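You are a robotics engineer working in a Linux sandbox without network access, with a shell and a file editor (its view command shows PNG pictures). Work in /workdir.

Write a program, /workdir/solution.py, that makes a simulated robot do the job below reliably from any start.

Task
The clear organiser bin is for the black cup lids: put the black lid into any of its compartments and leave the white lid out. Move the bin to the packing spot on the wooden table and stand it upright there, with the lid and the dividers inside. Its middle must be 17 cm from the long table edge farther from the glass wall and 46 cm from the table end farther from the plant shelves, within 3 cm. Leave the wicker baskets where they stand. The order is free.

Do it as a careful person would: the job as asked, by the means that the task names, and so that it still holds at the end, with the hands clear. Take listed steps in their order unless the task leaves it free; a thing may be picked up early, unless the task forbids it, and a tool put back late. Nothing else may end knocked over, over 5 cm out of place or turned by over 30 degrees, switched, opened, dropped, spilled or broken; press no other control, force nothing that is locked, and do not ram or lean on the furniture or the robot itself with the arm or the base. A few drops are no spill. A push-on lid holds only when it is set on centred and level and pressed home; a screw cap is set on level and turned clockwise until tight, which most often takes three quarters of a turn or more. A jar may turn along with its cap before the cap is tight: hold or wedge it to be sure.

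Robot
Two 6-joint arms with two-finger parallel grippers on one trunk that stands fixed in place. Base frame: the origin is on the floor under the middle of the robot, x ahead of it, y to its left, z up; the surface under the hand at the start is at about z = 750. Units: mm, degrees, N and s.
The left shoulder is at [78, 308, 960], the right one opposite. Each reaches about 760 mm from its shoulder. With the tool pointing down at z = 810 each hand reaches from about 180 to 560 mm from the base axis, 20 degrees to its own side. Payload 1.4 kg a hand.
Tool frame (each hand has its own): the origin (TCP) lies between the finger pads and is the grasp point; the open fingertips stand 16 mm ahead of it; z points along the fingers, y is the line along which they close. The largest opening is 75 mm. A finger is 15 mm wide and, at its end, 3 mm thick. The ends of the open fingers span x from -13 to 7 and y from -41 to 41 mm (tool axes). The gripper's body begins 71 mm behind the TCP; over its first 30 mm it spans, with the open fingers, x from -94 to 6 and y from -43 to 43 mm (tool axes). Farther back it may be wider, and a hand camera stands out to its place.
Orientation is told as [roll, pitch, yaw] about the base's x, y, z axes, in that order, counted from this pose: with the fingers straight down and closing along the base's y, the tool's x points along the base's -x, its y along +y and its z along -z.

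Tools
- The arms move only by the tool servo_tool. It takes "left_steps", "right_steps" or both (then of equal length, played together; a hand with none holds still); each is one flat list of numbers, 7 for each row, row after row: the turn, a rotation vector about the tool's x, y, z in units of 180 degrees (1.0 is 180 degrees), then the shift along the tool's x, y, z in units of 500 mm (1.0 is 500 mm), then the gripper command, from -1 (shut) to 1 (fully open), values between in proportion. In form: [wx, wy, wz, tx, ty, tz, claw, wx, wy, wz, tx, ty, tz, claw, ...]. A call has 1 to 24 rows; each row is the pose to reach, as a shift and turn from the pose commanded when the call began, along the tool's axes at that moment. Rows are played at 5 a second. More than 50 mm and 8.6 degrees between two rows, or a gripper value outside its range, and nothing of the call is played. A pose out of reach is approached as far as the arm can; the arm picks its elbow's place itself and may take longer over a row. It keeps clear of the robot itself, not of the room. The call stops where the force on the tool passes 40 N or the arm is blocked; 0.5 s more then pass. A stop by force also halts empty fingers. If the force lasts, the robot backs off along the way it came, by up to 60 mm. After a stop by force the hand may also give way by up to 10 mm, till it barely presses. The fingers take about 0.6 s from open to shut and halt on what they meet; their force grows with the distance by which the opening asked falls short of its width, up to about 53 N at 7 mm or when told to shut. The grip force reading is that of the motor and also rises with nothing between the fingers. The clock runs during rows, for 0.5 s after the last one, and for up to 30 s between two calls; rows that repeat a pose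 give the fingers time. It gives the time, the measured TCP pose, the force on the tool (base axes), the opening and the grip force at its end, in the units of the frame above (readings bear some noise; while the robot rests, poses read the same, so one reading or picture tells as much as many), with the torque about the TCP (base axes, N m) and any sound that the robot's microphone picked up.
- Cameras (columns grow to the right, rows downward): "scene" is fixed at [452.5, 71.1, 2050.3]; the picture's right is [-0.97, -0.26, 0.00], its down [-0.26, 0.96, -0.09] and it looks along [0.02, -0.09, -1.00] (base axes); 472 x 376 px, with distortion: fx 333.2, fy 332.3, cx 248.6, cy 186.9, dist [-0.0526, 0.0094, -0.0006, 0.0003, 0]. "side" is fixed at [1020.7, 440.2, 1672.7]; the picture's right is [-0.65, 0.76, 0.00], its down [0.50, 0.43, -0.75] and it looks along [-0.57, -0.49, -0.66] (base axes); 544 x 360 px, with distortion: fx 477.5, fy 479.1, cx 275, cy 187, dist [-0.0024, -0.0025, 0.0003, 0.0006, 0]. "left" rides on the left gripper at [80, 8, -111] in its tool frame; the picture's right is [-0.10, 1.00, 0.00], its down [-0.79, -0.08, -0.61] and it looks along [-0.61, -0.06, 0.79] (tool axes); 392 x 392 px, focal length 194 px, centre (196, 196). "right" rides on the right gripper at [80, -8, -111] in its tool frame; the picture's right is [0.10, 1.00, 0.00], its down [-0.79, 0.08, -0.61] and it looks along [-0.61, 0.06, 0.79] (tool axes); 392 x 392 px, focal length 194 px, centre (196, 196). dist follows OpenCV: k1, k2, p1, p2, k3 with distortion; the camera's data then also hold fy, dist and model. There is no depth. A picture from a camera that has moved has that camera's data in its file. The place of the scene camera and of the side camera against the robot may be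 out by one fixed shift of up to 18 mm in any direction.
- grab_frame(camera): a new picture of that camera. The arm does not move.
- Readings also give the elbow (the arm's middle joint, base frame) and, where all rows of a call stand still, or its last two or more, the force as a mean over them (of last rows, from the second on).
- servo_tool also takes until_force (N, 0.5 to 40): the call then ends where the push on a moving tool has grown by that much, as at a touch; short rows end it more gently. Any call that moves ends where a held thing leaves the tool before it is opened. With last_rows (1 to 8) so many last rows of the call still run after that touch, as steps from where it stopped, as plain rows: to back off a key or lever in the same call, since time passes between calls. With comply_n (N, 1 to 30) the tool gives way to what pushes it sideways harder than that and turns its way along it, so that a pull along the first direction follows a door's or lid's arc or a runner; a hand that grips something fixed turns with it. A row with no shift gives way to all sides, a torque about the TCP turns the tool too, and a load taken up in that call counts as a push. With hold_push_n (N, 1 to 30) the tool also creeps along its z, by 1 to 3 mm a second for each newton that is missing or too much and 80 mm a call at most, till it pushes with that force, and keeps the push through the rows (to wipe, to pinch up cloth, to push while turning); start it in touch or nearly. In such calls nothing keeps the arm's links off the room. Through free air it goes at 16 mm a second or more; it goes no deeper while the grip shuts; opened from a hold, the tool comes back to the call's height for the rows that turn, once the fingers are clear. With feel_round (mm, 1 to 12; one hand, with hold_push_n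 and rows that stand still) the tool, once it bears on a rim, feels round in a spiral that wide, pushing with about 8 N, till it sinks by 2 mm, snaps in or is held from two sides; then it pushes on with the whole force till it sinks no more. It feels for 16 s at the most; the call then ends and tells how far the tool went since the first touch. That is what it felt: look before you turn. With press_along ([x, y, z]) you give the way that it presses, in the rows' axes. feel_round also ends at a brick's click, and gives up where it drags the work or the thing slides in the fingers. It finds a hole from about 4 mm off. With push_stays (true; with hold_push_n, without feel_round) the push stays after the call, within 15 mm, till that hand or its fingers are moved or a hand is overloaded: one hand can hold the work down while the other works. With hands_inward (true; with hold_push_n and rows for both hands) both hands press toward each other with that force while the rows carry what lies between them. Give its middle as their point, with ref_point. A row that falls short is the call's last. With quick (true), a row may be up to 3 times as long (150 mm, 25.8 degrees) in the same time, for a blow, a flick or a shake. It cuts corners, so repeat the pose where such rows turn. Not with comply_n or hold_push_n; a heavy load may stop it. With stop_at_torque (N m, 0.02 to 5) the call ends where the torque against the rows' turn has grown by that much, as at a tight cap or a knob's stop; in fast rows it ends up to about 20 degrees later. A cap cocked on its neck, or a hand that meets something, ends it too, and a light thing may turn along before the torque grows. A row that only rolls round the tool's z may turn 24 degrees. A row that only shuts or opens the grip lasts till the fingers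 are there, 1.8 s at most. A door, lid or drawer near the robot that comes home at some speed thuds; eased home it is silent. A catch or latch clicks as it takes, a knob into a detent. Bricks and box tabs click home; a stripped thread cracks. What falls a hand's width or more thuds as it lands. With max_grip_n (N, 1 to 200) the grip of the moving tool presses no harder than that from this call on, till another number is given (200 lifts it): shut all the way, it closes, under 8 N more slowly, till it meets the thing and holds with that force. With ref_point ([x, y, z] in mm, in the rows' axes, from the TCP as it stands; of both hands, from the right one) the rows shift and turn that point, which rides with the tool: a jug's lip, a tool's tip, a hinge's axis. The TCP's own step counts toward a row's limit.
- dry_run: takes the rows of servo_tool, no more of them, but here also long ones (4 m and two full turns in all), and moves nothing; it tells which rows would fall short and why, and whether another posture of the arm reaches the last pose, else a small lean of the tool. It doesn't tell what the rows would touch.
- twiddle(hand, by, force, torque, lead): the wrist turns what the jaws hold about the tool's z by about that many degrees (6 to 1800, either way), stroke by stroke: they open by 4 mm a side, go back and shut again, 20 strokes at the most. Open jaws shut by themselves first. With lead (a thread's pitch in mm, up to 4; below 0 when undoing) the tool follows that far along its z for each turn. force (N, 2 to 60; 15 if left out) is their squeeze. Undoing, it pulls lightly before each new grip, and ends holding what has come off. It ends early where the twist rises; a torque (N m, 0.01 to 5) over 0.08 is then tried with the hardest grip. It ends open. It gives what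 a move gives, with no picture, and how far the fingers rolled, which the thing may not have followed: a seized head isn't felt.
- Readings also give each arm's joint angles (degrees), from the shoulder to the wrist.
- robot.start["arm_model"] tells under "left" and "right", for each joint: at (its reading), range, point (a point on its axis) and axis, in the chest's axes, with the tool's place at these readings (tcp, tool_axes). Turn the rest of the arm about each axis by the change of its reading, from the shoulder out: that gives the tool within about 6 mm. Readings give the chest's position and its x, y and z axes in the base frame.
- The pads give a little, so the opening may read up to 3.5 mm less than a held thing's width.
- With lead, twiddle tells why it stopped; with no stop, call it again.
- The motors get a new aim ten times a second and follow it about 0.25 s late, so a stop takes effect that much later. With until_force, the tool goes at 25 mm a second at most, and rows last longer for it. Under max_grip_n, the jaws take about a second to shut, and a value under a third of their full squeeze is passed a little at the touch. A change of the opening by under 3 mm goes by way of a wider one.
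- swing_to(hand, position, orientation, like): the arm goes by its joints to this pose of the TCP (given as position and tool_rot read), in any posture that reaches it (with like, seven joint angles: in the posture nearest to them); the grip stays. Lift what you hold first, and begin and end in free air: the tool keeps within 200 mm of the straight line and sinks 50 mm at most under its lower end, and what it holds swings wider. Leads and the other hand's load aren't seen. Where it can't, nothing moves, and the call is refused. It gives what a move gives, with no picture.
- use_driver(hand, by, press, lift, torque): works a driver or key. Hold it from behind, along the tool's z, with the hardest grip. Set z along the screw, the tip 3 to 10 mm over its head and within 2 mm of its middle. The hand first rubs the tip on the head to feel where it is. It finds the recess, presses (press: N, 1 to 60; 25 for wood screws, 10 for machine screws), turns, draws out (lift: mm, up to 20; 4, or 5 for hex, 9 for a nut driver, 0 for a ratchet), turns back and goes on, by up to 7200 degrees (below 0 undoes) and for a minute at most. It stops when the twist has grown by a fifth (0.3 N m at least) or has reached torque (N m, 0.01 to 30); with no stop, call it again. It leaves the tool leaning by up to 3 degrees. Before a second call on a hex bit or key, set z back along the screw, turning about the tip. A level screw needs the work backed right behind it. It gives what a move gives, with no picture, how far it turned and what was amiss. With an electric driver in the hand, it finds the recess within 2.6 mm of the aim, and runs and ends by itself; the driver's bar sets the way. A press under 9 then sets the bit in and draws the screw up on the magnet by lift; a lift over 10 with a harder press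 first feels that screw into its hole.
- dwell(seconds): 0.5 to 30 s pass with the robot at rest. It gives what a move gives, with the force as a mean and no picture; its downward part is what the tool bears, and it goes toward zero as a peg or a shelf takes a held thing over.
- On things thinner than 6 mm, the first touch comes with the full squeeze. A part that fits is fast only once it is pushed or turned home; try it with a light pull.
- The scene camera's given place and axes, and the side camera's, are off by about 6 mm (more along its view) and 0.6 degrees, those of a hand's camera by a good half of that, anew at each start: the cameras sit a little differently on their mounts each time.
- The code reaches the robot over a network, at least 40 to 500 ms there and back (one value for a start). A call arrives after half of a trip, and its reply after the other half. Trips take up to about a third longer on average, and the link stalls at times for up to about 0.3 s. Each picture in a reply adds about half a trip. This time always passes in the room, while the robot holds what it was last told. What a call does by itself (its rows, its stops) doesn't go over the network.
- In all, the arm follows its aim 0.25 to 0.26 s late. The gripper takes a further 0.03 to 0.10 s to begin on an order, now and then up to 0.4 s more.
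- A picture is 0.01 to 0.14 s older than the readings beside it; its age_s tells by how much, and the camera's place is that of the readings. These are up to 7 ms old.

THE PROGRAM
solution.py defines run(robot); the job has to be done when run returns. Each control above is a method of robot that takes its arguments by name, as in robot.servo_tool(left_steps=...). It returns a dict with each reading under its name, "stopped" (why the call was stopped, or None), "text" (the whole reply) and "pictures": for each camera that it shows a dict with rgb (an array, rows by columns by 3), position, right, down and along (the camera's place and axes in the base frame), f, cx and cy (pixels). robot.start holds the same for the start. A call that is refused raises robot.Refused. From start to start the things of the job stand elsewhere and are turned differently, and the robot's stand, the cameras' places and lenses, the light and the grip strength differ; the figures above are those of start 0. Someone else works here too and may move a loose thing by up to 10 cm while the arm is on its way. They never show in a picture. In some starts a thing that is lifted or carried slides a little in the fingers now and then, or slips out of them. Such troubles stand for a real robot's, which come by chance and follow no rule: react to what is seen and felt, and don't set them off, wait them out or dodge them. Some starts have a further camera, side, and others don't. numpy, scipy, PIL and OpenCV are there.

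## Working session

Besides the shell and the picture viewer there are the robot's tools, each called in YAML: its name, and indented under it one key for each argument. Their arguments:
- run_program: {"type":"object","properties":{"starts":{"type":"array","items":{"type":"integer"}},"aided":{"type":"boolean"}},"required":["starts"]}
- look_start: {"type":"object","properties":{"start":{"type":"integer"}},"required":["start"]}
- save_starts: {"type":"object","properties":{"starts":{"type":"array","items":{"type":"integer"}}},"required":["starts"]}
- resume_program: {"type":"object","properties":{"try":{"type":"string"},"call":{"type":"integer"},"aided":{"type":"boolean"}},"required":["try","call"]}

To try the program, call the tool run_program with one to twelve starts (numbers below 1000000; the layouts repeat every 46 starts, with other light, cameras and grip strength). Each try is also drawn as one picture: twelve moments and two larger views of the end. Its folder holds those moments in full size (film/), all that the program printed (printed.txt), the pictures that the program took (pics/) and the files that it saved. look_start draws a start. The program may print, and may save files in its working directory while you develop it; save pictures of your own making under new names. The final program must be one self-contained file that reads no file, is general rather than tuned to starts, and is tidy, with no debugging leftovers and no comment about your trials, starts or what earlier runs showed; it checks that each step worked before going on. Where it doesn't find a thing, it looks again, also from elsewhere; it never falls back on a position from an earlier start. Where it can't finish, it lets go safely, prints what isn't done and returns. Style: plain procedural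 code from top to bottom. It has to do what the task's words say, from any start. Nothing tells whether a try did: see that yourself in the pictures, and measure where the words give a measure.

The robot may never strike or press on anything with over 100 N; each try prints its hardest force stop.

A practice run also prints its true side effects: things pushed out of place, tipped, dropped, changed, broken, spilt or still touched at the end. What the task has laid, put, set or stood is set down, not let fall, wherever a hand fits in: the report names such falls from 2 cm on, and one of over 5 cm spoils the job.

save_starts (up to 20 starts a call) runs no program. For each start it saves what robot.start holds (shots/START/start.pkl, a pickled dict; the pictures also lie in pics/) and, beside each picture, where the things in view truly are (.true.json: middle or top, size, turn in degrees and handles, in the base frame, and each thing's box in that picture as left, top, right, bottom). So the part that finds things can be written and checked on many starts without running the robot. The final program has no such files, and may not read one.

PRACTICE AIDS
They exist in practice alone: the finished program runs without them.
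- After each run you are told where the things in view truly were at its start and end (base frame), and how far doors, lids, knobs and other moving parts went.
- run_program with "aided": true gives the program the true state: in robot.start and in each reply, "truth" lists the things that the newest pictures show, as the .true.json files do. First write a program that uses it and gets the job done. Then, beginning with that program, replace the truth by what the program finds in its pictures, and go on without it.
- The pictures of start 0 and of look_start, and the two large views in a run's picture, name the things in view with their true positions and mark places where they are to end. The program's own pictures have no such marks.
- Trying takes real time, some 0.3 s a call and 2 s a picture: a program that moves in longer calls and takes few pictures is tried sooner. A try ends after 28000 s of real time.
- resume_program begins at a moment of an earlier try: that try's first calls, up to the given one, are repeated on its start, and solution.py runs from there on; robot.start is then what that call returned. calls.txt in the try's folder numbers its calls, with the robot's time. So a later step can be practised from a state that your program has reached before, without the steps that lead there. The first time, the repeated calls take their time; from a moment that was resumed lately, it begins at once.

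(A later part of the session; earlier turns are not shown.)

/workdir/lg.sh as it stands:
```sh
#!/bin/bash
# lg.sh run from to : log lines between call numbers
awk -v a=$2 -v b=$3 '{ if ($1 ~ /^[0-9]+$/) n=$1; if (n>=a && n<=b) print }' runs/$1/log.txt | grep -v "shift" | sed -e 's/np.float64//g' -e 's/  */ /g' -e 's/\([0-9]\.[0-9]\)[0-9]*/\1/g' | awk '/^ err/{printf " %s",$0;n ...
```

```bash
cd /workdir; ./lg.sh 021_start9 50 140 | cut -c1-170
```

```text
 51 78s swing left 5 p [156.2, 532.1, 986.7] F [0.8, -0.6, -3.2] open 74.8 0.1 q [ -61 -33 133 52 85 -102]   err [-0.1 2.3 -4.6] [-0.1 0.3 0.3]
 52 find_lid [206.3 589.1 840. 0. 0. 46.1]
 52 fit_lid [204.5 587.1 845.9 -1.5 1. 46.1]
 52 find_cover_edge ((18.0), (48.0))
 53 choose_grip namespace(azimuth=30, pitch=35, inset=(29.0))
 54 82s swing left 8 p [182.5, 536.8, 950.1] F [0.9, 2.3, 2.2] open 74.8 0.1 q [-35 -32 155 14 123 -62]   err [2.1 0.5 3.1] [-0.1 0.2 -0.5]
 55 fit_lid [205.2 590.4 847.6 -1.7 0.8 48.1]
 56 84s move left 3 p [180.1, 538.1, 894.5] F [1.4, -1.4, 2.6] open 74.8 0.0 q [-36 -22 165 -7 123 -62]   err [-0.9 -1.6 0.7] [ 0.2 0.4 -0.2]
 57 fit_lid [203.1 589.9 850.7 -1.2 0.1 48.1]
 58 86s move left 4 p [183.5, 564.7, 878.1] F [0.8, -3.0, 0.6] open 74.8 0.0 q [-42 -11 165 -21 119 -66]   err [-0.5 -0.2 -0.5] [-0. 0.3 0.1]
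 59 fit_lid [204.5 591. 849.9 -0.5 -0.1 48.1]
 60 88s move left 5 p [187.2, 576.7, 869.4] F [-1.5, -1.6, 4.1] open 74.8 0.1 q [-44 -5 164 -28 118 -68]   err [-0.6 -0.9 -0.3] [-0.2 0.3 0.2]
 61 fit_lid [204.9 590.5 850.1 -0.4 -0.3 48.1]
 62 92s pinch_lid left 10 p [188.7, 582.3, 904.0] F [-0.1, -1.4, -2.1] open 28.3 0.0 q [-44 -14 160 -15 117 -68] 
 63 94s set_fingers left 4 p [190.0, 585.4, 908.1] F [1.3, 0.3, -0.4] open 17.6 30.9 q [-45 -14 159 -16 117 -69] 
 64 96s move left 5 p [190.5, 585.9, 957.4] F [0.8, -0.5, 0.5] open 0.0 41.7 q [-45 -24 151 1 116 -69] stopped in row 5 (left hand): the held thing left the tool; the com
Setback: the left hand stopped: stopped in row 5 (left hand): the held thing left the tool; the commanded pose is now the measured one
 66 97s move left 2 p [190.4, 584.5, 997.8] F [0.5, 0.1, -1.6] open 0.0 41.7 q [-45 -28 144 13 116 -69]   err [-0.1 -1.4 -2.2] [ 0. 0.1 -0.1]
 67 103s swing left 21 p [-93.9, 556.6, 1020.4] F [3.6, -3.5, -3.7] open 75.0 0.2 q [-121 2 93 70 90 0]   err [-0.2 -1.1 0.4] [ 0.1 0.4 -0.2]
 68 swing_to left [-0.2 -1.1 0.5]
 TRUE black [209.0, 620.0, 863.0] yaw -1.0 tilt 180 [853.0, 872.0]
 69 fit_bin [357.3 186.7 750.9 -0. 0.1 28.5]
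 69 find_lid [174.4 631. 853. 0. 0. 46.1]
 71 112s swing left 21 p [141.2, 557.6, 991.3] F [1.3, 2.4, 2.3] open 75.0 0.0 q [-62 -28 130 48 92 -86]   err [-0.7 -0.2 -0.3] [-0.2 -0.2 0.3]
 72 find_lid [208.5 620.3 855. 0. 0. 46.1]
 72 fit_lid [217.2 624.5 850.2 -0.9 1.9 46.1]
 72 find_cover_edge ((56.0), (47.0))
 74 116s swing left 5 p [230.6, 641.5, 917.7] F [-3.7, -2.9, -0.5] open 10.0 0.0 q [ -60 -2 130 19 84 -101]   err [-1.8 -1. 1.1] [ 0.3 -0.1 0.3]
 75 fit_lid [210.9 619.4 866.8 -1. 2.6 47.1]
 76 118s move left 4 p [242.7, 654.5, 903.0] F [-2.7, -2.7, 0.0] open 0.0 30.5 q [ -59 4 128 16 85 -101]   err [-0.6 -1.5 0.2] [-0.2 0. -0.2]
 77 fit_lid [211.4 618.2 866. -0.8 2.7 47.1]
 78 120s move left 3 p [242.5, 654.4, 887.1] F [-0.6, 0.8, 2.4] open 0.0 30.8 q [ -59 6 130 12 85 -100]   err [-0.6 -0.1 0.9] [-0. 0.1 0. ]
 79 fit_lid [210.9 619.2 867.5 -0.5 2.9 47.1]
 80 122s move left 5 p [226.6, 637.1, 888.2] F [1.8, 2.4, -1.0] open 0.0 30.1 q [ -59 1 135 11 85 -101]   err [ 0.9 0. -0.6] [ 0.1 -0.2 0.1]
 TRUE black [203.0, 617.0, 863.0] yaw -4.0 tilt 180 [853.0, 872.0]
 81 fit_lid [203.8 617.4 868.1 -0.4 3. 47.1]
 82 125s move left 5 p [205.8, 621.1, 890.0] F [2.8, 3.2, -0.5] open 0.0 30.4 q [ -62 -5 140 12 84 -103]   err [-0. -0.4 -0.1] [0. 0.1 0.2]
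 83 fit_lid [203.5 618. 868.7 -0.5 3.2 47.1]
Setback: the lid is not where it was
 85 127s move left 5 p [207.6, 622.1, 997.8] F [1.2, -2.1, -2.5] open 0.0 30.3 q [ -61 -12 120 40 84 -103]   err [ 1.8 1. -2.2] [-0.3 0.1 0.1]
 86 134s swing left 23 p [-90.8, 558.0, 1019.0] F [1.5, -2.0, -2.0] open 75.0 0.0 q [-120 2 93 70 90 0]   err [ 2.9 0.3 -1. ] [ 0.3 -0.1 -0.7]
 87 swing_to left [ 2.2 0.1 -0.1]
 88 fit_bin [357.3 186.7 750.9 -0. 0.1 28.5]
 88 find_lid [171.6 628.1 853. 0. 0. 46.1]
 90 142s swing left 21 p [138.6, 554.3, 994.9] F [-0.1, 1.7, 1.4] open 75.0 0.1 q [-62 -29 130 49 92 -86]   err [-0.6 -0.7 3.3] [-0. -0.3 0.2]
 91 find_lid [208.5 620.3 855. 0. 0. 46.1]
 91 fit_lid [209.2 620.2 853.6 -1. 2.8 46.1]
 91 find_cover_edge ((50.0), (47.0))
 93 146s swing left 5 p [224.8, 636.5, 919.7] F [0.9, 1.4, 0.2] open 19.9 0.0 q [ -60 -3 131 20 84 -101]   err [-0.7 -1.8 -0. ] [-0. -0.1 0.2]
 94 fit_lid [204.9 616.6 866.9 -0.7 3.9 47.1]
 95 148s move left 4 p [237.1, 651.6, 901.0] F [-2.8, -4.3, 0.8] open 0.0 30.8 q [ -59 4 129 16 85 -102]   err [-1.1 -1.5 -1.4] [-0.2 -0.1 -0.2]
 96 fit_lid [205.3 615.7 865.6 -0.4 4. 47.1]
 97 150s move left 3 p [237.6, 651.6, 884.1] F [0.3, -0.3, 2.4] open 0.0 31.0 q [ -59 6 131 12 86 -101]   err [ 0.1 -0.3 -1.2] [-0.2 -0. -0. ]
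 98 fit_lid [204.8 616.4 866.7 -0.2 4.1 47.1]
 99 152s move left 5 p [219.4, 634.1, 886.8] F [2.0, 2.8, -0.7] open 0.0 30.9 q [ -60 0 136 12 86 -102]   err [-0.7 -0.1 -0.9] [-0.2 0.1 0. ]
 TRUE black [190.0, 607.0, 863.0] yaw -6.0 tilt 180 [853.0, 872.0]
 100 fit_lid [190.4 607.8 868.1 -0.1 4.2 47.1]
101 154s move left 3 p [204.3, 625.2, 887.9] F [2.3, 2.0, -1.6] open 0.0 30.9 q [ -62 -3 139 13 85 -104]   err [-1.1 -0. -1.2] [-0.2 0.2 0.2]
 102 fit_lid [190.1 607.8 868. -0. 4.3 47.1]
103 156s move left 3 p [193.3, 614.5, 890.4] F [2.3, 2.9, -1.5] open 0.0 30.8 q [ -63 -7 142 13 84 -105]   err [-0.8 1.1 0.5] [ 0. -0. 0.2]
 104 fit_lid [190.2 608. 867.5 -0.1 4.3 47.1]
105 159s move left 8 p [220.5, 640.9, 887.2] F [-4.3, -3.8, 0.7] open 0.0 31.3 q [ -60 2 134 13 85 -103]   err [-0. -1. -0.2] [-0.5 0. -0.2]
106 161s move left 5 p [220.8, 638.0, 929.6] F [-1.9, -1.9, -4.3] open 0.0 31.2 q [ -60 -4 129 23 86 -102]   err [-1.1 -1.8 -2.8] [-0.2 0.1 0. ]
108 163s swing left 5 p [144.9, 546.5, 1005.9] F [1.7, -1.1, -3.2] open 75.0 0.0 q [ -65 -30 127 57 85 -107]   err [-1.5 -3.2 -4.1] [-0.2 0.5 0.2]
 109 find_lid [191.8 608.7 855. 0. 0. 46.1]
 109 fit_lid [192.3 607.4 858.1 -0.6 1.9 46.1]
 109 find_cover_edge ((29.0), (48.0))
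111 167s swing left 5 p [207.8, 627.2, 929.3] F [0.2, 0.8, 3.4] open 30.2 0.1 q [ -62 -8 134 22 84 -102]   err [0.5 1.8 4.7] [0.6 0. 0.1]
 112 fit_lid [192.2 606. 866.3 -0.5 3.5 48.1]
113 170s move left 5 p [225.2, 641.1, 901.9] F [-3.0, -3.9, -0.6] open 0.0 31.2 q [ -60 0 132 16 86 -101]   err [ 0.6 -1.8 -0.3] [-0.1 -0.1 0.1]
 114 fit_lid [191.8 607. 867.2 -0.2 3.5 48.1]
115 172s move left 3 p [222.1, 644.7, 888.3] F [-0.6, -3.3, 0.2] open 0.0 31.5 q [ -60 2 134 12 85 -102]   err [-1.1 1.1 1.1] [ 0. -0.1 -0. ]
 116 fit_lid [191.2 606.9 867.6 -0. 3.6 48.1]
117 174s move left 3 p [214.0, 635.9, 887.5] F [2.0, 3.9, -0.9] open 0.0 31.2 q [ -61 0 137 11 86 -102]   err [-0.7 1.3 -0.7] [0.1 0.1 0.1]
 118 fit_lid [190. 607.3 868.3 0.1 3.7 48.1]
119 175s move left 3 p [205.2, 625.6, 887.1] F [1.0, -0.5, -1.0] open 0.0 31.5 q [ -61 -3 140 12 85 -103]   err [-1.1 -1.3 -2.3] [-0.2 0.3 0.1]
 120 fit_lid [189.9 607.7 867.6 0.1 3.8 48.1]
121 177s move left 2 p [198.7, 619.7, 888.5] F [2.3, 3.3, -1.0] open 0.0 31.1 q [ -62 -5 141 12 85 -103]   err [ 0.3 1.3 -0.7] [0.2 0.1 0.1]
 122 fit_lid [190. 607.4 867.2 0.1 4. 48.1]
123 180s move left 7 p [219.2, 641.6, 885.9] F [-3.5, -3.5, -0.5] open 0.0 31.2 q [ -60 2 135 11 86 -102]   err [-0.3 -0.1 -1.4] [-0.2 -0.2 -0. ]
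124 182s move left 5 p [221.7, 639.5, 930.6] F [-2.4, -1.6, -2.6] open 0.0 31.2 q [ -60 -4 129 23 86 -101]   err [ 1. 0. -1.7] [-0.4 -0.2 -0. ]
126 184s swing left 5 p [144.0, 547.3, 1006.6] F [1.8, -1.4, -3.5] open 75.0 0.0 q [ -65 -30 127 56 85 -106]   err [-2.2 -0.5 -2.4] [-0.3 0.4 0.3]
 TRUE black [195.0, 610.0, 863.0] yaw -4.0 tilt 180 [853.0, 872.0]
 127 find_lid [194.5 611.6 855. 0. 0. 46.1]
 127 fit_lid [197.3 610.7 857.4 -0.4 1.7 46.1]
 127 find_cover_edge ((36.0), (47.0))
129 187s swing left 5 p [211.0, 628.0, 926.7] F [0.9, 3.3, 2.8] open 28.6 0.1 q [ -62 -8 134 20 83 -103]   err [-1.4 -0.1 2.7] [0.5 0.1 0.1]
 130 fit_lid [196.8 609.2 866.4 -0.6 3.3 47.1]
131 190s move left 5 p [228.6, 644.7, 900.8] F [-2.9, -2.4, -0.7] open 0.0 31.0 q [ -60 1 131 16 85 -102]   err [-1.1 -0.9 -1.5] [-0.3 0.1 -0. ]
 132 fit_lid [196.7 609.4 867.2 -0.4 3.3 47.1]
133 192s move left 3 p [227.8, 645.6, 886.5] F [-0.7, -0.3, 1.7] open 0.0 31.6 q [ -60 3 133 12 85 -102]   err [-0.9 0. -0.7] [-0.1 0.2 0.2]
 134 fit_lid [196.1 609.7 868.2 -0.2 3.4 47.1]
135 194s move left 4 p [214.2, 633.2, 887.4] F [2.2, 5.0, -0.5] open 0.0 31.4 q [ -61 -1 137 12 85 -103]   err [-1.2 1.2 -1.7] [-0.1 0.2 0.1]
 TRUE black [193.0, 609.0, 863.0] yaw -5.0 tilt 180 [853.0, 872.0]
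 136 fit_lid [193. 609.2 868.6 -0.1 3.4 47.1]
137 196s move left 3 p [202.3, 622.1, 889.7] F [4.2, 4.5, -0.9] open 0.0 31.6 q [ -62 -5 140 13 84 -104]   err [-0.5 0.7 -0.5] [-0.1 0. 0.1]
 138 fit_lid [193. 609.2 868. -0. 3.5 47.1]
139 198s move left 6 p [221.6, 642.7, 887.0] F [-3.4, -2.8, 0.3] open 0.0 31.4 q [ -61 2 135 11 85 -103]   err [-1.4 -0.4 -1.3] [-0.2 -0. -0.2]
140 200s move left 5 p [224.8, 640.1, 930.8] F [0.8, 1.8, -2.3] open 0.0 30.9 q [ -60 -3 128 23 85 -102]   err [ 1.1 -0.8 -2.5] [-0.2 0.2 -0.4]
```

```bash
cd /workdir && grep -n -B6 -A3 Setback runs/021_start0/log.txt runs/021_start29/log.txt | grep -v shift | cut -c1-220; ./lg.sh 021_start6 30 100 | cut -c1-150
```

```text
runs/021_start0/log.txt-57-    36 fit_lid [525.2 263.9 846.4  -0.3   1.1   0. ]
runs/021_start0/log.txt-58-    36 find_cover_edge (np.float64(27.0), np.float64(1.0391829280278357))
runs/021_start0/log.txt-59- 38 65s swing left 5 p [543.0, 268.7, 913.0] F [-5.8, -0.6, -1.3] open 0.0 40.5 q [ 11  23 101  23  97 -80]  
runs/021_start0/log.txt-60-        err [-4.8  2.1 -0.1] [0.1 0.7 0.2]
runs/021_start0/log.txt-61-      TRUE black [561.0, 331.0, 863.0] yaw -97.0 tilt 1 [853.0, 874.0]
runs/021_start0/log.txt-62-    39 fit_lid None
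runs/021_start0/log.txt:63:Setback: the lid is not where it was
runs/021_start0/log.txt-64- 41 68s move left 4 p [542.7, 269.3, 995.1] F [-3.4, 0.8, -3.9] open 0.0 40.9 q [ 11  20  87  41  97 -80]  
runs/021_start0/log.txt-65-        err [-0.3  0.6 -4.9] [ 0.1  0.3 -0.1]
runs/021_start0/log.txt-66- 42 74s swing left 23 p [139.1, 593.0, 1018.9] F [2.1, 2.8, 0.7] open 74.9 0.0 q [-75   3  92  70  90   0]  
--
runs/021_start29/log.txt-134- 80 108s move left 2 p [238.6, 275.9, 846.8] F [-2.1, -1.5, 1.5] open 17.9 29.3 q [ 45 -26 165  21 121 -36]  
runs/021_start29/log.txt-135-        err [ 0.4 -0.3  0.6] [0.1 0.1 0. ]
runs/021_start29/log.txt-136- 81 109s move left 4 p [240.2, 276.8, 829.5] F [-0.6, 0.0, 6.7] open 18.1 28.9 q [ 45 -20 168  12 122 -36]  
runs/021_start29/log.txt-137-        err [1.9 0.4 2.3] [ 0.5 -0.6  0.1]
runs/021_start29/log.txt-138- 82 112s set_fingers left 4 p [240.5, 277.1, 829.9] F [0.1, -0.8, -0.7] open 29.7 0.0 q [ 45 -20 168  12 122 -36]  
runs/021_start29/log.txt-139- 83 114s lay_lid_down left 14 p [228.2, 272.7, 829.5] F [1.9, 0.4, -1.5] open 29.7 0.0 q [ 46 -22 167  18 119 -33]  
runs/021_start29/log.txt:140:Setback: the left hand stopped: out of reach
runs/021_start29/log.txt-141- 85 116s move left 7 p [228.3, 272.2, 1001.2] F [1.3, 2.9, -3.1] open 29.7 0.0 q [ 46 -37 132  68 119 -33]  
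runs/021_start29/log.txt-142-        err [ 0.1 -0.5  1.2] [-0.6 -0.2 -0. ]
runs/021_start29/log.txt-143- 86 123s swing left 24 p [-4.6, 571.0, 1019.5] F [0.5, -3.2, -2.4] open 69.8 0.1 q [-101   -2   97   70   94   -4]  

 30 46s move right 6 p [317.5, 48.4, 998.0] F [-1.8, -4.5, -4.4] open 39.8 0.1 q [ 60 27 68 72 92 -73]   err [-0.7 -0.5 -2. ] [-0.3 0.3 -0.1]
 31 52s swing right 23 p [320.6, -451.0, 1018.3] F [4.8, -1.0, 3.2] open 73.4 0.1 q [-30 3 92 70 90 0]   err [ 0.4 -1.8 -1.7] [-0.3 0.4 0.4]
 32 swing_to right [ 0.5 -1.6 -1.6]
 TRUE clear organiser bin [420.0, 141.0, 838.0] yaw -49.0 tilt 0 [750.0, 926.0]
 33 fit_bin [420.7 132.1 750.5 -0. 0. 41.8]
 33 find_lid [246. 541. 853. 0. 0. 45.1]
 35 62s swing left 23 p [189.1, 484.5, 992.1] F [0.5, 2.1, 1.9] open 74.9 0.1 q [-43 -39 135 55 91 -88]   err [-0.5 0.2 0.5] [-0.4 -0.2 0.6]
 36 find_lid [243.1 572.1 885. 0. 0. 45.1]
 36 fit_lid [251.9 578.9 870.9 -0.3 -2.2 45.1]
 36 find_cover_edge ((29.0), (49.1))
 38 66s swing left 5 p [260.7, 594.4, 938.0] F [-3.9, -3.7, -1.5] open 0.0 41.8 q [-49 -10 133 20 88 -89]   err [-1.1 -2.3 -0.4] [-0.1 0.2 0.2]
 39 fit_lid [247.7 578.2 862.7 0.5 -2.8 49.1]
 40 69s move left 6 p [276.1, 615.1, 903.5] F [-0.1, -1.0, 2.9] open 0.0 41.6 q [-50 -1 135 8 88 -90]   err [0.8 0.1 1. ] [ 0.1 -0. -0.1]
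 41 fit_lid [243.6 577.1 860.9 0.8 -3. 49.1]
 42 71s move left 3 p [271.9, 613.9, 885.3] F [0.4, -0.3, 2.4] open 0.0 41.6 q [-50 1 138 3 88 -90]   err [0. 0. 0.3] [-0.1 0.2 0.1]
 43 fit_lid [241.7 576.5 860.5 1.1 -3.1 49.1]
 44 73s move left 2 p [266.7, 608.7, 884.7] F [3.8, 3.9, 0.5] open 0.0 41.3 q [-50 -1 140 2 88 -90]   err [1.1 0.5 0.1] [ 0.1 -0.2 0. ]
 TRUE black [246.0, 556.0, 863.0] yaw -45.0 tilt 0 [853.0, 872.0]
 45 fit_lid [239.1 574.4 861. 1.2 -3.1 49.1]
 46 75s move left 1 p [265.5, 608.5, 885.3] F [3.1, 2.4, -0.1] open 0.0 41.5 q [-50 -1 141 2 88 -90]   err [ 0.1 -0.2 -0.1] [-0. -0.2 0.1]
 47 76s move left 5 p [259.8, 604.0, 929.4] F [0.1, -1.0, -3.2] open 0.0 41.9 q [-51 -8 136 15 88 -90]   err [-1.1 -1.5 -0.7] [-0.2 0.1 0. ]
 49 79s swing left 5 p [180.6, 515.2, 999.2] F [-0.3, 3.1, 1.9] open 74.8 0.1 q [-53 -38 134 50 87 -92]   err [1.3 4.2 4. ] [ 0.5 -0.2 0. ]
 50 find_lid [237.4 577.8 885. 0. 0. 45.1]
 50 fit_lid [247.5 579.7 872.1 0.4 -1.9 45.1]
 50 find_cover_edge ((25.0), (48.1))
 52 82s swing left 5 p [256.4, 594.9, 938.9] F [-1.0, -1.2, 0.0] open 0.1 42.1 q [-50 -11 134 20 88 -91]   err [-1.7 -1.6 -0.8] [-0.3 0. 0.1]
 53 fit_lid [244.2 575.1 863.4 0.9 -2.5 48.1]
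 54 85s move left 6 p [273.5, 610.7, 903.7] F [-1.1, 0.0, 3.4] open 0.1 42.8 q [-50 -2 136 9 88 -91]   err [ 0.9 -0.4 0.3] [-0.1 0.2 -0.2]
 55 fit_lid [241.4 573.4 861.2 1.2 -2.7 48.1]
 56 87s move left 3 p [270.2, 610.3, 885.9] F [1.4, -0.2, 2.4] open 0.1 42.3 q [-50 0 139 3 88 -91]   err [-0.2 0.8 0.5] [-0. 0. -0.]
 57 fit_lid [238.3 573.4 860.6 1.3 -2.8 48.1]
 58 89s move left 2 p [266.0, 608.3, 884.5] F [3.3, 2.4, -1.4] open 0.1 42.8 q [-51 -1 141 2 88 -91]   err [ 0.8 1.1 -0.3] [-0.1 -0.2 0.1]
 59 91s move left 5 p [260.2, 603.0, 926.9] F [1.0, 0.9, -2.7] open 0.1 42.2 q [-51 -8 136 15 88 -91]   err [-0.9 -0.9 -2.7] [-0.3 0.2 0.2]
 61 93s swing left 5 p [179.8, 513.5, 998.0] F [-0.5, 3.1, 1.6] open 75.0 0.2 q [-53 -38 135 50 86 -94]   err [1.5 2.9 3. ] [ 0.7 -0.4 -0.3]
 62 find_lid [237.4 577.8 885. 0. 0. 45.1]
 62 fit_lid [247.1 579.5 872.7 0.2 -2. 45.1]
 62 find_cover_edge ((25.0), (48.1))
 64 97s swing left 5 p [254.6, 593.8, 938.4] F [-4.2, -4.4, -1.9] open 0.2 42.3 q [-50 -11 135 20 88 -91]   err [-2.9 -2.7 -1.9] [-0.2 0.3 -0.1]
 65 fit_lid [244.6 574.4 863.2 0.6 -2.5 48.1]
 66 100s move left 6 p [273.5, 608.8, 903.7] F [-0.6, 1.3, 1.9] open 0.2 42.5 q [-50 -2 136 9 88 -90]   err [ 0.5 -1.7 0.7] [ 0.1 -0.2 -0.1]
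 67 fit_lid [241. 572.8 860.8 0.9 -2.7 48.1]
 68 102s move left 3 p [270.4, 609.2, 885.8] F [0.4, 0.1, 3.1] open 0.2 41.9 q [-50 0 140 3 88 -90]   err [0.4 0.2 0.9] [-0.1 -0.2 0.1]
 69 fit_lid [237.9 573. 860.7 1.2 -2.9 48.1]
 70 104s move left 2 p [267.0, 606.3, 883.8] F [2.9, 2.2, -0.3] open 0.2 42.3 q [-50 -1 141 2 88 -91]   err [ 2.2 -0.5 -1.1] [-0.2 0.1 0.1]
 71 106s move left 5 p [260.4, 603.4, 928.0] F [0.8, -1.2, -3.1] open 0.2 42.2 q [-51 -8 135 15 88 -91]   err [-0.1 -0.3 -1.7] [-0.3 0.4 0.3]
 73 108s swing left 5 p [181.2, 511.7, 998.7] F [-1.7, 0.9, -0.4] open 75.0 0.1 q [-52 -38 134 50 86 -93]   err [3.6 1.1 3.5] [ 0.6 -0.4 -0.2]
 TRUE black [244.0, 555.0, 863.0] yaw -44.0 tilt 0 [853.0, 872.0]
 74 find_lid [237.4 577.8 885. 0. 0. 45.1]
 74 fit_lid [246.8 579.1 872.8 0.3 -1.9 45.1]
 74 find_cover_edge ((25.0), (48.1))
 76 112s swing left 5 p [255.7, 592.7, 936.1] F [-2.6, -3.3, -1.2] open 0.0 42.5 q [-50 -11 135 20 88 -91]   err [-1.6 -3.3 -4.2] [-0.5 0.2 -0. ]
 77 fit_lid [243.8 574.3 863.2 0.7 -2.6 48.1]
 78 115s move left 6 p [271.6, 609.7, 904.5] F [-0.6, 1.2, 2.1] open 0.0 42.3 q [-50 -2 136 9 88 -91]   err [-0.5 -0.7 1.4] [-0.1 0.1 -0.2]
 79 fit_lid [240.6 572.6 861.6 1.1 -2.7 48.1]
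 80 117s move left 3 p [269.6, 608.9, 885.9] F [-1.6, 0.3, 3.7] open 0.0 42.2 q [-50 0 140 3 88 -91]   err [0. 0.2 0.1] [-0. -0.1 -0. ]
 81 fit_lid [238.5 572.1 860.7 1.4 -2.7 48.1]
 82 119s move left 1 p [266.8, 607.3, 884.6] F [1.8, 2.8, -2.1] open 0.0 42.5 q [-50 -1 141 2 88 -91]   err [ 1.3 1.4 -0.4] [-0.1 0.1 -0.1]
 83 120s move left 4 p [260.1, 601.3, 928.4] F [-1.7, -2.4, -2.6] open 0.0 42.4 q [-50 -9 136 15 88 -91]   err [-1.2 -1.2 -1.4] [-0.1 0.1 -0. ]
Setback: the lid does not come to the edge
 85 122s move left 3 p [260.8, 598.8, 998.5] F [0.1, -0.3, -4.0] open 0.0 42.4 q [-50 -13 123 33 88 -91]   err [ 0.7 -2.5 -1.5] [-0.1 0.1 -0.1]
 86 128s swing left 23 p [-90.1, 558.5, 1019.2] F [3.5, -2.8, -3.1] open 74.8 0.1 q [-120 2 93 70 90 0]   err [ 0.6 -1. -0.8] [ 0.3 -0.1 -0.5]
 87 swing_to left [ 0.5 -1. -0.7]
 88 fit_bin [420.7 132.2 750.5 -0. 0. 41.8]
 88 find_lid [243.2 538.2 853. 0. 0. 45.1]
 90 137s swing left 23 p [184.6, 481.5, 991.4] F [-1.6, 1.2, 0.2] open 74.8 0.2 q [-43 -41 135 55 91 -88]   err [-2.2 0. -0.2] [-0.2 -0.1 0.4]
 91 find_lid [237.5 572.1 885. 0. 0. 45.1]
 91 fit_lid [247.3 575.5 870.6 0.2 -2.1 45.1]
 91 find_cover_edge ((24.0), (49.1))
 93 141s swing left 5 p [256.2, 589.9, 934.5] F [-0.7, -4.0, -0.4] open 0.2 41.9 q [-49 -11 135 19 89 -89]   err [-1.1 -2.9 -3.7] [-0.3 0.4 -0. ]
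 94 fit_lid [242.8 574.8 863. 0.8 -2.8 49.1]
 95 144s move left 6 p [269.2, 611.2, 902.1] F [-1.4, -4.7, 2.7] open 0.2 41.5 q [-50 -2 137 8 88 -90]   err [-1.1 -0.1 -1. ] [ 0.1 0. -0.1]
 96 fit_lid [239.1 573.4 860.8 1.1 -2.9 49.1]
 97 146s move left 3 p [267.7, 610.6, 884.3] F [1.3, 1.3, 3.4] open 0.2 42.1 q [-50 0 140 2 88 -90]   err [ 0.3 0.5 -0.8] [ 0.1 -0.1 0.1]
 98 fit_lid [237.4 572.6 860.7 1.3 -3. 49.1]
 99 148s move left 2 p [264.3, 607.4, 883.9] F [3.7, 3.2, -1.5] open 0.2 41.9 q [-50 -1 141 2 88 -90]   err [ 0.7 0.5 -1.1] [-0.2 0.1 0.1]
100 150s move left 5 p [259.4, 602.9, 927.4] F [0.7, -0.1, -3.4] open 0.2 42.0 q [-51 -8 136 15 88 -90]   err [ 0. -0.7 -2.4] [-0.2 0.1 -0.1]
```

```bash
cd /workdir && ls && wc -l main.py tail.py && sed -n 1,330p main.py
```

```text
dev.py
e1.py
e2.py
e3.py
e4.py
e5.py
lg.sh
lib0.py
main.py
main_v1.py
main_v2.py
mk.sh
mont.py
o.txt
pics
resume.py
runs
sets.py
shots
show.py
showg.py
solution.py
start0
summ.py
t1.py
t10.py
t11.py
t12.py
t13.py
t14.py
t15.py
t16.py
t17.py
t18.py
t19.py
t2.py
t20.py
t21.py
t22.py
t23.py
t24.py
t3.py
t30.py
t31.py
t32.py
t33.py
t34.py
t35.py
t36.py
t37.py
t38.py
t39.py
t4.py
t40.py
t41.py
t42.py
t43.py
t44.py
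t5.py
t50.py
t51.py
t52.py
t53.py
t54.py
t55.py
t56.py
t57.py
t6.py
t7.py
t8.py
t9.py
tail.py
util.py
v
vis0.py
vis1.py
  990 main.py
   55 tail.py
 1045 total
"""Stands the organiser bin on the packing spot and puts the black cup lid into it.

The right hand pinches the bin's low front wall and slides the bin over the table. The lid is wider than
the gripper opens, so the left hand pinches it where it overhangs what it lies on.

Lengths are in mm, angles in degrees. A tool pose is a pair (position, axes). The place of a thing is
[x, y, z, tilt about x, tilt about y, yaw]. The table's x runs away from the robot, towards the glass
wall, and its y to the left, towards the plant shelves.
"""
from types import SimpleNamespace

import cv2
import numpy as np
from scipy.spatial.transform import Rotation

TABLE_Z = 750.0
SPOT = (170.0, 460.0, 0.0)          # from the table's near right corner
EDGE_ROUNDING = 5.0                 # the table reaches this far beyond the border seen from above

# The bin's bright edges from the middle of its foot, left half; the low wall is at -x.
BIN_EDGES = [
    [(123.5, 0, 176), (123.5, 167, 176), (115, 188, 176), (94, 196.5, 176), (-48, 196.5, 176), (-69, 196, 169),
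     (-93, 194, 146), (-112.5, 189, 116), (-123.5, 172, 74), (-123.5, 0, 74)],
    [(-5, 0, 131), (-5, 185, 131)],
    [(111, 60, 131), (-41, 60, 131), (-72, 60, 129), (-100, 60, 113), (-118, 60, 85)]]
# Their straight, level stretches: middle, axis along which they run, length.
BIN_BARS = [((123.5, 0, 176), 1, 320), ((-123.5, 0, 74), 1, 340), ((-5, 0, 131), 1, 360),
            ((25, 196.5, 176), 0, 140), ((25, -196.5, 176), 0, 140), ((30, 60, 131), 0, 160), ((30, -60, 131), 0, 160)]
BIN_FLOOR = 4.0

LID_RADIUS = 46.7
LID_HEIGHT = 18.5
LID_PROFILE = [(LID_RADIUS, 0), (45, 8), (38.5, LID_HEIGHT)]
COVER_THICKNESS = 8.0
COVER_HEIGHT = 103.0                # of the lidded basket
OVERHANG_DEPTH = 17.0               # how far the lid's middle is to lie behind the cover's edge for the pinch
GRIP_DEPTH = 9.0                    # how far the held lid reaches behind the TCP
RELEASE_PITCH = 54.0                # of the hand when it stands the lid in the bin
LAST_PITCH, LAST_LEAN = 60.0, 35.0  # of the hand and of the lid when that leaves the finger
LOOSE_OPENING = 30.0

PLATE_FRONT = 165.0                 # of the plate that carries the arms
FULL_OPENING = 75.0
FINGERTIP = 16.0
# Outlines of the open fingertips as the left hand's camera sees them, in the tool's axes.
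FINGER_OUTLINES = [
    [(6, -48.2, -13.1), (6, -44.5, 4.4), (6, -42, 16.3), (6, -38.2, 16.3), (-1, -37.5, 13.6), (-3.2, -37.5, 12.7),
     (-10.3, -37.5, 5.7)],
    [(-15.1, 37.5, 2.6), (-7.3, 37.5, 12.2), (-2.1, 37.5, 16.5), (6, 38.2, 16.3), (6, 41.3, 16.3), (6, 43.7, 2.4),
     (6, 45.9, -8.5), (6, 52.7, -25.1)]]
WRIST = np.array([-44.0, 0, -166])  # where the last two joints' axes meet, in the tool's axes
STRAIGHT_ELBOW = 20.0
JOINTS = [0, 1, 3, 4, 5, 6]         # the entries of a joint reading that move
JOINT_LAG = np.array([0.2, 0.38, 0.37, 0.3, 0.25, 0.22])
TOOL_DOWN = np.diag([-1.0, 1.0, -1.0])
SIDES = {'left': 1, 'right': -1}
VIEW_AXES = ('right', 'down', 'along')


class Setback(Exception):
    """A step did not work; the job goes on from a fresh look."""


# ---------------------------------------------------------------- geometry

def turn(vector):
    return cv2.Rodrigues(np.radians(np.array(vector, float)))[0]


def turn_vector(axes):
    return np.degrees(Rotation.from_matrix(axes).as_rotvec())


def yawed(angle):
    return turn([0, 0, angle])


def tool_axes(azimuth, pitch, roll=0):
    """Axes of a tool that points `pitch` below level. With a roll of 90 one finger is above the other."""
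    return yawed(azimuth) @ turn([0, pitch - 90, 0]) @ TOOL_DOWN @ yawed(roll)


def axes_of(place):
    return turn([place[3], place[4], 0]) @ yawed(place[5])


def to_base(place, points):
    return place[:3] + np.asarray(points, float) @ axes_of(place).T


def to_local(place, points):
    return (np.asarray(points, float) - place[:3]) @ axes_of(place)


def pose_at(place, point, azimuth, pitch, roll=0):
    return to_base(place, point), axes_of(place) @ tool_axes(azimuth, pitch, roll)


def raised(pose, height):
    return pose[0] + [0, 0, height], pose[1]


def backed(pose, distance):
    return pose[0] - distance * pose[1][:, 2], pose[1]


def points_along(lines, step):
    """Evenly spaced points on polylines, and the directions there."""
    points, directions = [], []
    for line in lines:
        for a, b in zip(np.array(line, float), np.array(line[1:], float)):
            length = np.linalg.norm(b - a)
            count = max(1, round(length / step))
            points += [a + (b - a) * (k + 0.5) / count for k in range(count)]
            directions += [(b - a) / length] * count
    return np.array(points), np.array(directions)


# ---------------------------------------------------------------- arms

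def connect(robot):
    bot = SimpleNamespace(robot=robot, reading=robot.start, aim={}, opening={}, mount={}, table_yaw=0.0,
                          camera_shift={name: np.zeros(3) for name in ('left', 'right', 'scene')}, finger_match=0.0,
                          lid_source=None, holds_bin=False, undone='the table was not found, so nothing was moved')
    for hand in SIDES:
        position, axes = bot.aim[hand] = tool_pose(bot, hand)
        bot.opening[hand] = FULL_OPENING
        picture = robot.start['pictures'][hand]
        bot.mount[hand] = dict(picture, position=(picture['position'] - position) @ axes,
                               **{name: picture[name] @ axes for name in VIEW_AXES})
    return bot


def tool_pose(bot, hand):
    axes = Rotation.from_euler('xyz', bot.reading[hand + '_tool_rot'], degrees=True).as_matrix() @ TOOL_DOWN
    return np.array(bot.reading[hand + '_position'], float), axes


def arm_chain(bot, hand, angles):
    """The tool's pose at these joint angles, and a point on each joint's axis with its direction."""
    model = bot.robot.start['arm_model'][hand]
    axes, origin = np.eye(3), np.array(bot.robot.start['chest position'], float)
    points, directions = [], []
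    for angle, joint in zip(angles, JOINTS):
        point, direction = np.array(model['point'][joint]), np.array(model['axis'][joint])
        points.append(axes @ point + origin)
        directions.append(axes @ direction)
        step = turn(direction * (angle - model['at'][joint]))
        origin, axes = origin + axes @ (point - step @ point), axes @ step
    pose = axes @ model['tcp'] + origin, axes @ np.array(model['tool_axes']).T
    return pose, np.array(points), np.array(directions)


def shoulder(bot, hand):
    return arm_chain(bot, hand, np.zeros(6))[1][0]


def solve_arm(bot, hand, pose):
    """Joint angles for a pose and their least distance from a limit, which is -1 for a pose out of reach."""
    low, high = np.array(bot.robot.start['arm_model'][hand]['range'])[JOINTS].T
    low[2] = STRAIGHT_ELBOW
    wrist = pose[0] + pose[1] @ WRIST - shoulder(bot, hand)
    angles = np.array([-SIDES[hand] * np.degrees(np.arctan2(wrist[1], wrist[0])), 25, 90, 20, 90, 0])
    for _ in range(50):
        (position, axes), points, directions = arm_chain(bot, hand, angles)
        error = np.r_[pose[0] - position, 200 * np.radians(turn_vector(pose[1] @ axes.T))]
        if np.linalg.norm(error) < 0.05:
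            return angles, min((angles - low).min(), (high - angles).min())
        jacobian = np.vstack([np.cross(directions, position - points).T, 200 * directions.T])
        step = np.degrees(np.linalg.solve(jacobian.T @ jacobian + 20 * np.eye(6), jacobian.T @ error))
        angles = np.clip(angles + step * min(1, 20 / np.abs(step).max()), low, high)
    return angles, -1


def joint_path(bot, hand, pose, count):
    """The tool's poses on the way to `pose` when all joints turn evenly."""
    start, goal = solve_arm(bot, hand, bot.aim[hand])[0], solve_arm(bot, hand, pose)[0]
    return [arm_chain(bot, hand, angles)[0] for angles in np.linspace(start, goal, count)]


def steps(bot, hand, poses, openings):
    """The argument that gives servo_tool or dry_run one row for each pose."""
    position, axes = bot.aim[hand]
    rows = [[*turn_vector(axes.T @ pose[1]) / 180, *(pose[0] - position) @ axes / 500, 2 * opening / FULL_OPENING - 1]
            for pose, opening in zip(poses, openings)]
    return {hand + '_steps': np.ravel(rows).tolist()}


def reachable(bot, hand, poses, margin=4):
    """Whether the arm can go through these poses, with room at its joints' limits and clear of the robot itself."""
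    if any(solve_arm(bot, hand, pose)[1] < margin for pose in poses):
        return False
    path = joint_path(bot, hand, poses[0], 8)[1:] + poses[1:]
    return 'fall short' not in bot.robot.dry_run(**steps(bot, hand, path, [bot.opening[hand]] * len(path)))['text']


def first_reachable(bot, hand, poses, purpose, margin=4):
    for pose in poses:
        if reachable(bot, hand, [pose], margin):
            return pose
    raise Setback(f'the {hand} hand cannot reach {purpose}')


def play(bot, hand, poses, opening=None, **options):
    """Sends one row for each pose, while the fingers go evenly to `opening`."""
    last = bot.opening[hand] if opening is None else opening
    openings = np.linspace(bot.opening[hand], last, len(poses) + 1)[1:]
    for first in range(0, len(poses), 24):
        part = slice(first, first + 24)
        bot.reading = bot.robot.servo_tool(**steps(bot, hand, poses[part], openings[part]), **options)
        bot.aim[hand], bot.opening[hand] = poses[part][-1], openings[part][-1]
        if bot.reading['stopped'] or 'out of reach' in bot.reading['text']:
            bot.aim[hand] = tool_pose(bot, hand)
            raise Setback(f'the {hand} hand stopped: {bot.reading["stopped"] or "out of reach"}')


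def straight(start, end, stride):
    rotation = turn_vector(start[1].T @ end[1])
    count = int(max(1, np.ceil(np.linalg.norm(end[0] - start[0]) / stride), np.ceil(np.linalg.norm(rotation) / 7.5)))
    return [(start[0] + (end[0] - start[0]) * k / count, start[1] @ turn(rotation * k / count))
            for k in range(1, count + 1)]


def led(bot, hand, pose):
    """The pose to command so that the joints, which stop short by their friction, come to rest at `pose`."""
    now, goal = solve_arm(bot, hand, tool_pose(bot, hand))[0], solve_arm(bot, hand, pose)[0]
    plain = arm_chain(bot, hand, goal)[0]
    ahead = arm_chain(bot, hand, goal + JOINT_LAG * np.clip((goal - now) / 0.2, -1, 1))[0]
    return pose[0] + ahead[0] - plain[0], ahead[1] @ plain[1].T @ pose[1]


def check_reach(bot, hand, pose):
    if solve_arm(bot, hand, pose)[1] < 0:
        raise Setback(f'a pose is out of reach of the {hand} hand')


def move(bot, hand, pose, stride=35, opening=None, **options):
    """Moves the tool along a straight line, by `stride` in each row."""
    check_reach(bot, hand, pose)
    play(bot, hand, straight(bot.aim[hand], led(bot, hand, pose), stride), opening, **options)


def swing(bot, hand, pose, opening=None):
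    """Moves through free air by turning all joints evenly."""
    check_reach(bot, hand, pose)
    poses = joint_path(bot, hand, pose, 2)
    while any(len(straight(a, b, 42)) > 1 for a, b in zip(poses, poses[1:])):
        poses = joint_path(bot, hand, pose, len(poses) + 1)
    play(bot, hand, straight(bot.aim[hand], poses[0], 42)[:-1] + poses, opening)


def set_fingers(bot, hand, opening, **options):
    """Opens or shuts the fingers in place and gives the opening that they come to."""
    bot.opening[hand] = opening
    play(bot, hand, [bot.aim[hand]] * 4, **options)
    return bot.reading[hand + '_opening']


def rise(bot, hand, height=1000.0):
    """Lifts the hand straight up, leaning the tool outwards where the wrist needs it."""
    position, axes = tool_pose(bot, hand)
    if position[2] < height - 20:
        outwards = position - shoulder(bot, hand)
        hinge = np.array([outwards[1], -outwards[0], 0]) / np.hypot(*outwards[:2])
        poses = [(np.r_[position[:2], height], turn(hinge * lean) @ axes) for lean in (0, 10, 20, 30, -10, -20, -30)]
        move(bot, hand, first_reachable(bot, hand, poses, 'a place above the things', 0.5), 25)


def park(bot, hand):
    """Brings the hand up and to its own side, out of the scene camera's way.

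    Rows are relative, so the move ends with an absolute one, which cancels what they have drifted.
    """
    azimuth = bot.table_yaw + 75 * SIDES[hand]
    pose = np.r_[shoulder(bot, hand)[:2], 1020] + yawed(azimuth) @ [300, 0, 0], tool_axes(azimuth, 75)
    if np.linalg.norm(pose[0] - bot.aim[hand][0]) > 1:
        rise(bot, hand)
        swing(bot, hand, pose, 0 if hand == 'left' and holds_lid(bot) else FULL_OPENING)
        orientation = Rotation.from_matrix(pose[1] @ TOOL_DOWN).as_euler('xyz', degrees=True)
        bot.reading = bot.robot.swing_to(hand=hand, position=pose[0].tolist(), orientation=orientation.tolist(),
                                         like=list(bot.reading[hand + '_joint angles']))
        bot.aim[hand] = pose


# ---------------------------------------------------------------- pictures

def project(picture, points):
    offset = np.asarray(points, float) - picture['position']
    depth = offset @ picture['along']
    depth = np.where(depth > 1, depth, np.nan)
    x, y = offset @ picture['right'] / depth, offset @ picture['down'] / depth
    if 'dist' in picture:
        k1, k2, p1, p2, k3 = picture['dist']
        r2 = x * x + y * y
        radial = 1 + r2 * (k1 + r2 * (k2 + r2 * k3))
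        x, y = (x * radial + 2 * p1 * x * y + p2 * (r2 + 2 * x * x),
                y * radial + 2 * p2 * x * y + p1 * (r2 + 2 * y * y))
    return np.stack([picture['cx'] + picture['f'] * x, picture['cy'] + picture.get('fy', picture['f']) * y], -1)


def on_level(picture, pixels, z):
    """Where the rays of these pixels meet the height z."""
    matrix = np.array([[picture['f'], 0, picture['cx']], [0, picture.get('fy', picture['f']), picture['cy']], [0, 0, 1]])
    flat = cv2.undistortPoints(np.float64(pixels).reshape(-1, 1, 2), matrix, np.float64(picture.get('dist', [0] * 5)))
    rays = flat[:, :, 0] * picture['right'] + flat[:, :, 1] * picture['down'] + picture['along']
    return picture['position'] + rays * (z - picture['position'][2]) / np.minimum(rays[:, 2:], -1e-3)


def hand_mask(mount, opening):
    """The pixels of a hand's camera that the gripper itself covers."""
    finger = np.array([(7, 0, 17), (7, 5, 17), (-4, 0, 17), (-16, 0, 3), (-50, 0, -55), (7, 0, -72), (7, 29, -62),
                       (7, 29, -72)]) + [0, opening / 2, 0]
    body = [(x, y, z) for x in (7, -94) for y in (-52, 52) for z in (-66, -130)]
    mask = np.zeros(mount['rgb'].shape[:2], np.uint8)
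    for part in (finger, finger * [1, -1, 1], body):
        cv2.fillConvexPoly(mask, cv2.convexHull(np.int32(project(mount, part))), 1)
    return cv2.dilate(mask, np.ones((7, 7))) > 0


def look(bot, camera):
    """A new picture, with the camera's place corrected and with `hidden` marking what the gripper covers."""
    picture = bot.robot.grab_frame(camera=camera)['pictures'][camera]
    if camera == 'scene':
        return dict(picture, position=picture['position'] + bot.camera_shift[camera],
                    hidden=np.zeros(picture['rgb'].shape[:2], bool))
    if camera == 'left' and bot.opening[camera] == FULL_OPENING:
        calibrate_on_fingers(bot, picture)
    mount = dict(bot.mount[camera], position=bot.mount[camera]['position'] + bot.camera_shift[camera])
    return dict(picture, position=picture['position'] + tool_pose(bot, camera)[1] @ bot.camera_shift[camera],
                hidden=hand_mask(mount, bot.reading[camera + '_opening']))
```

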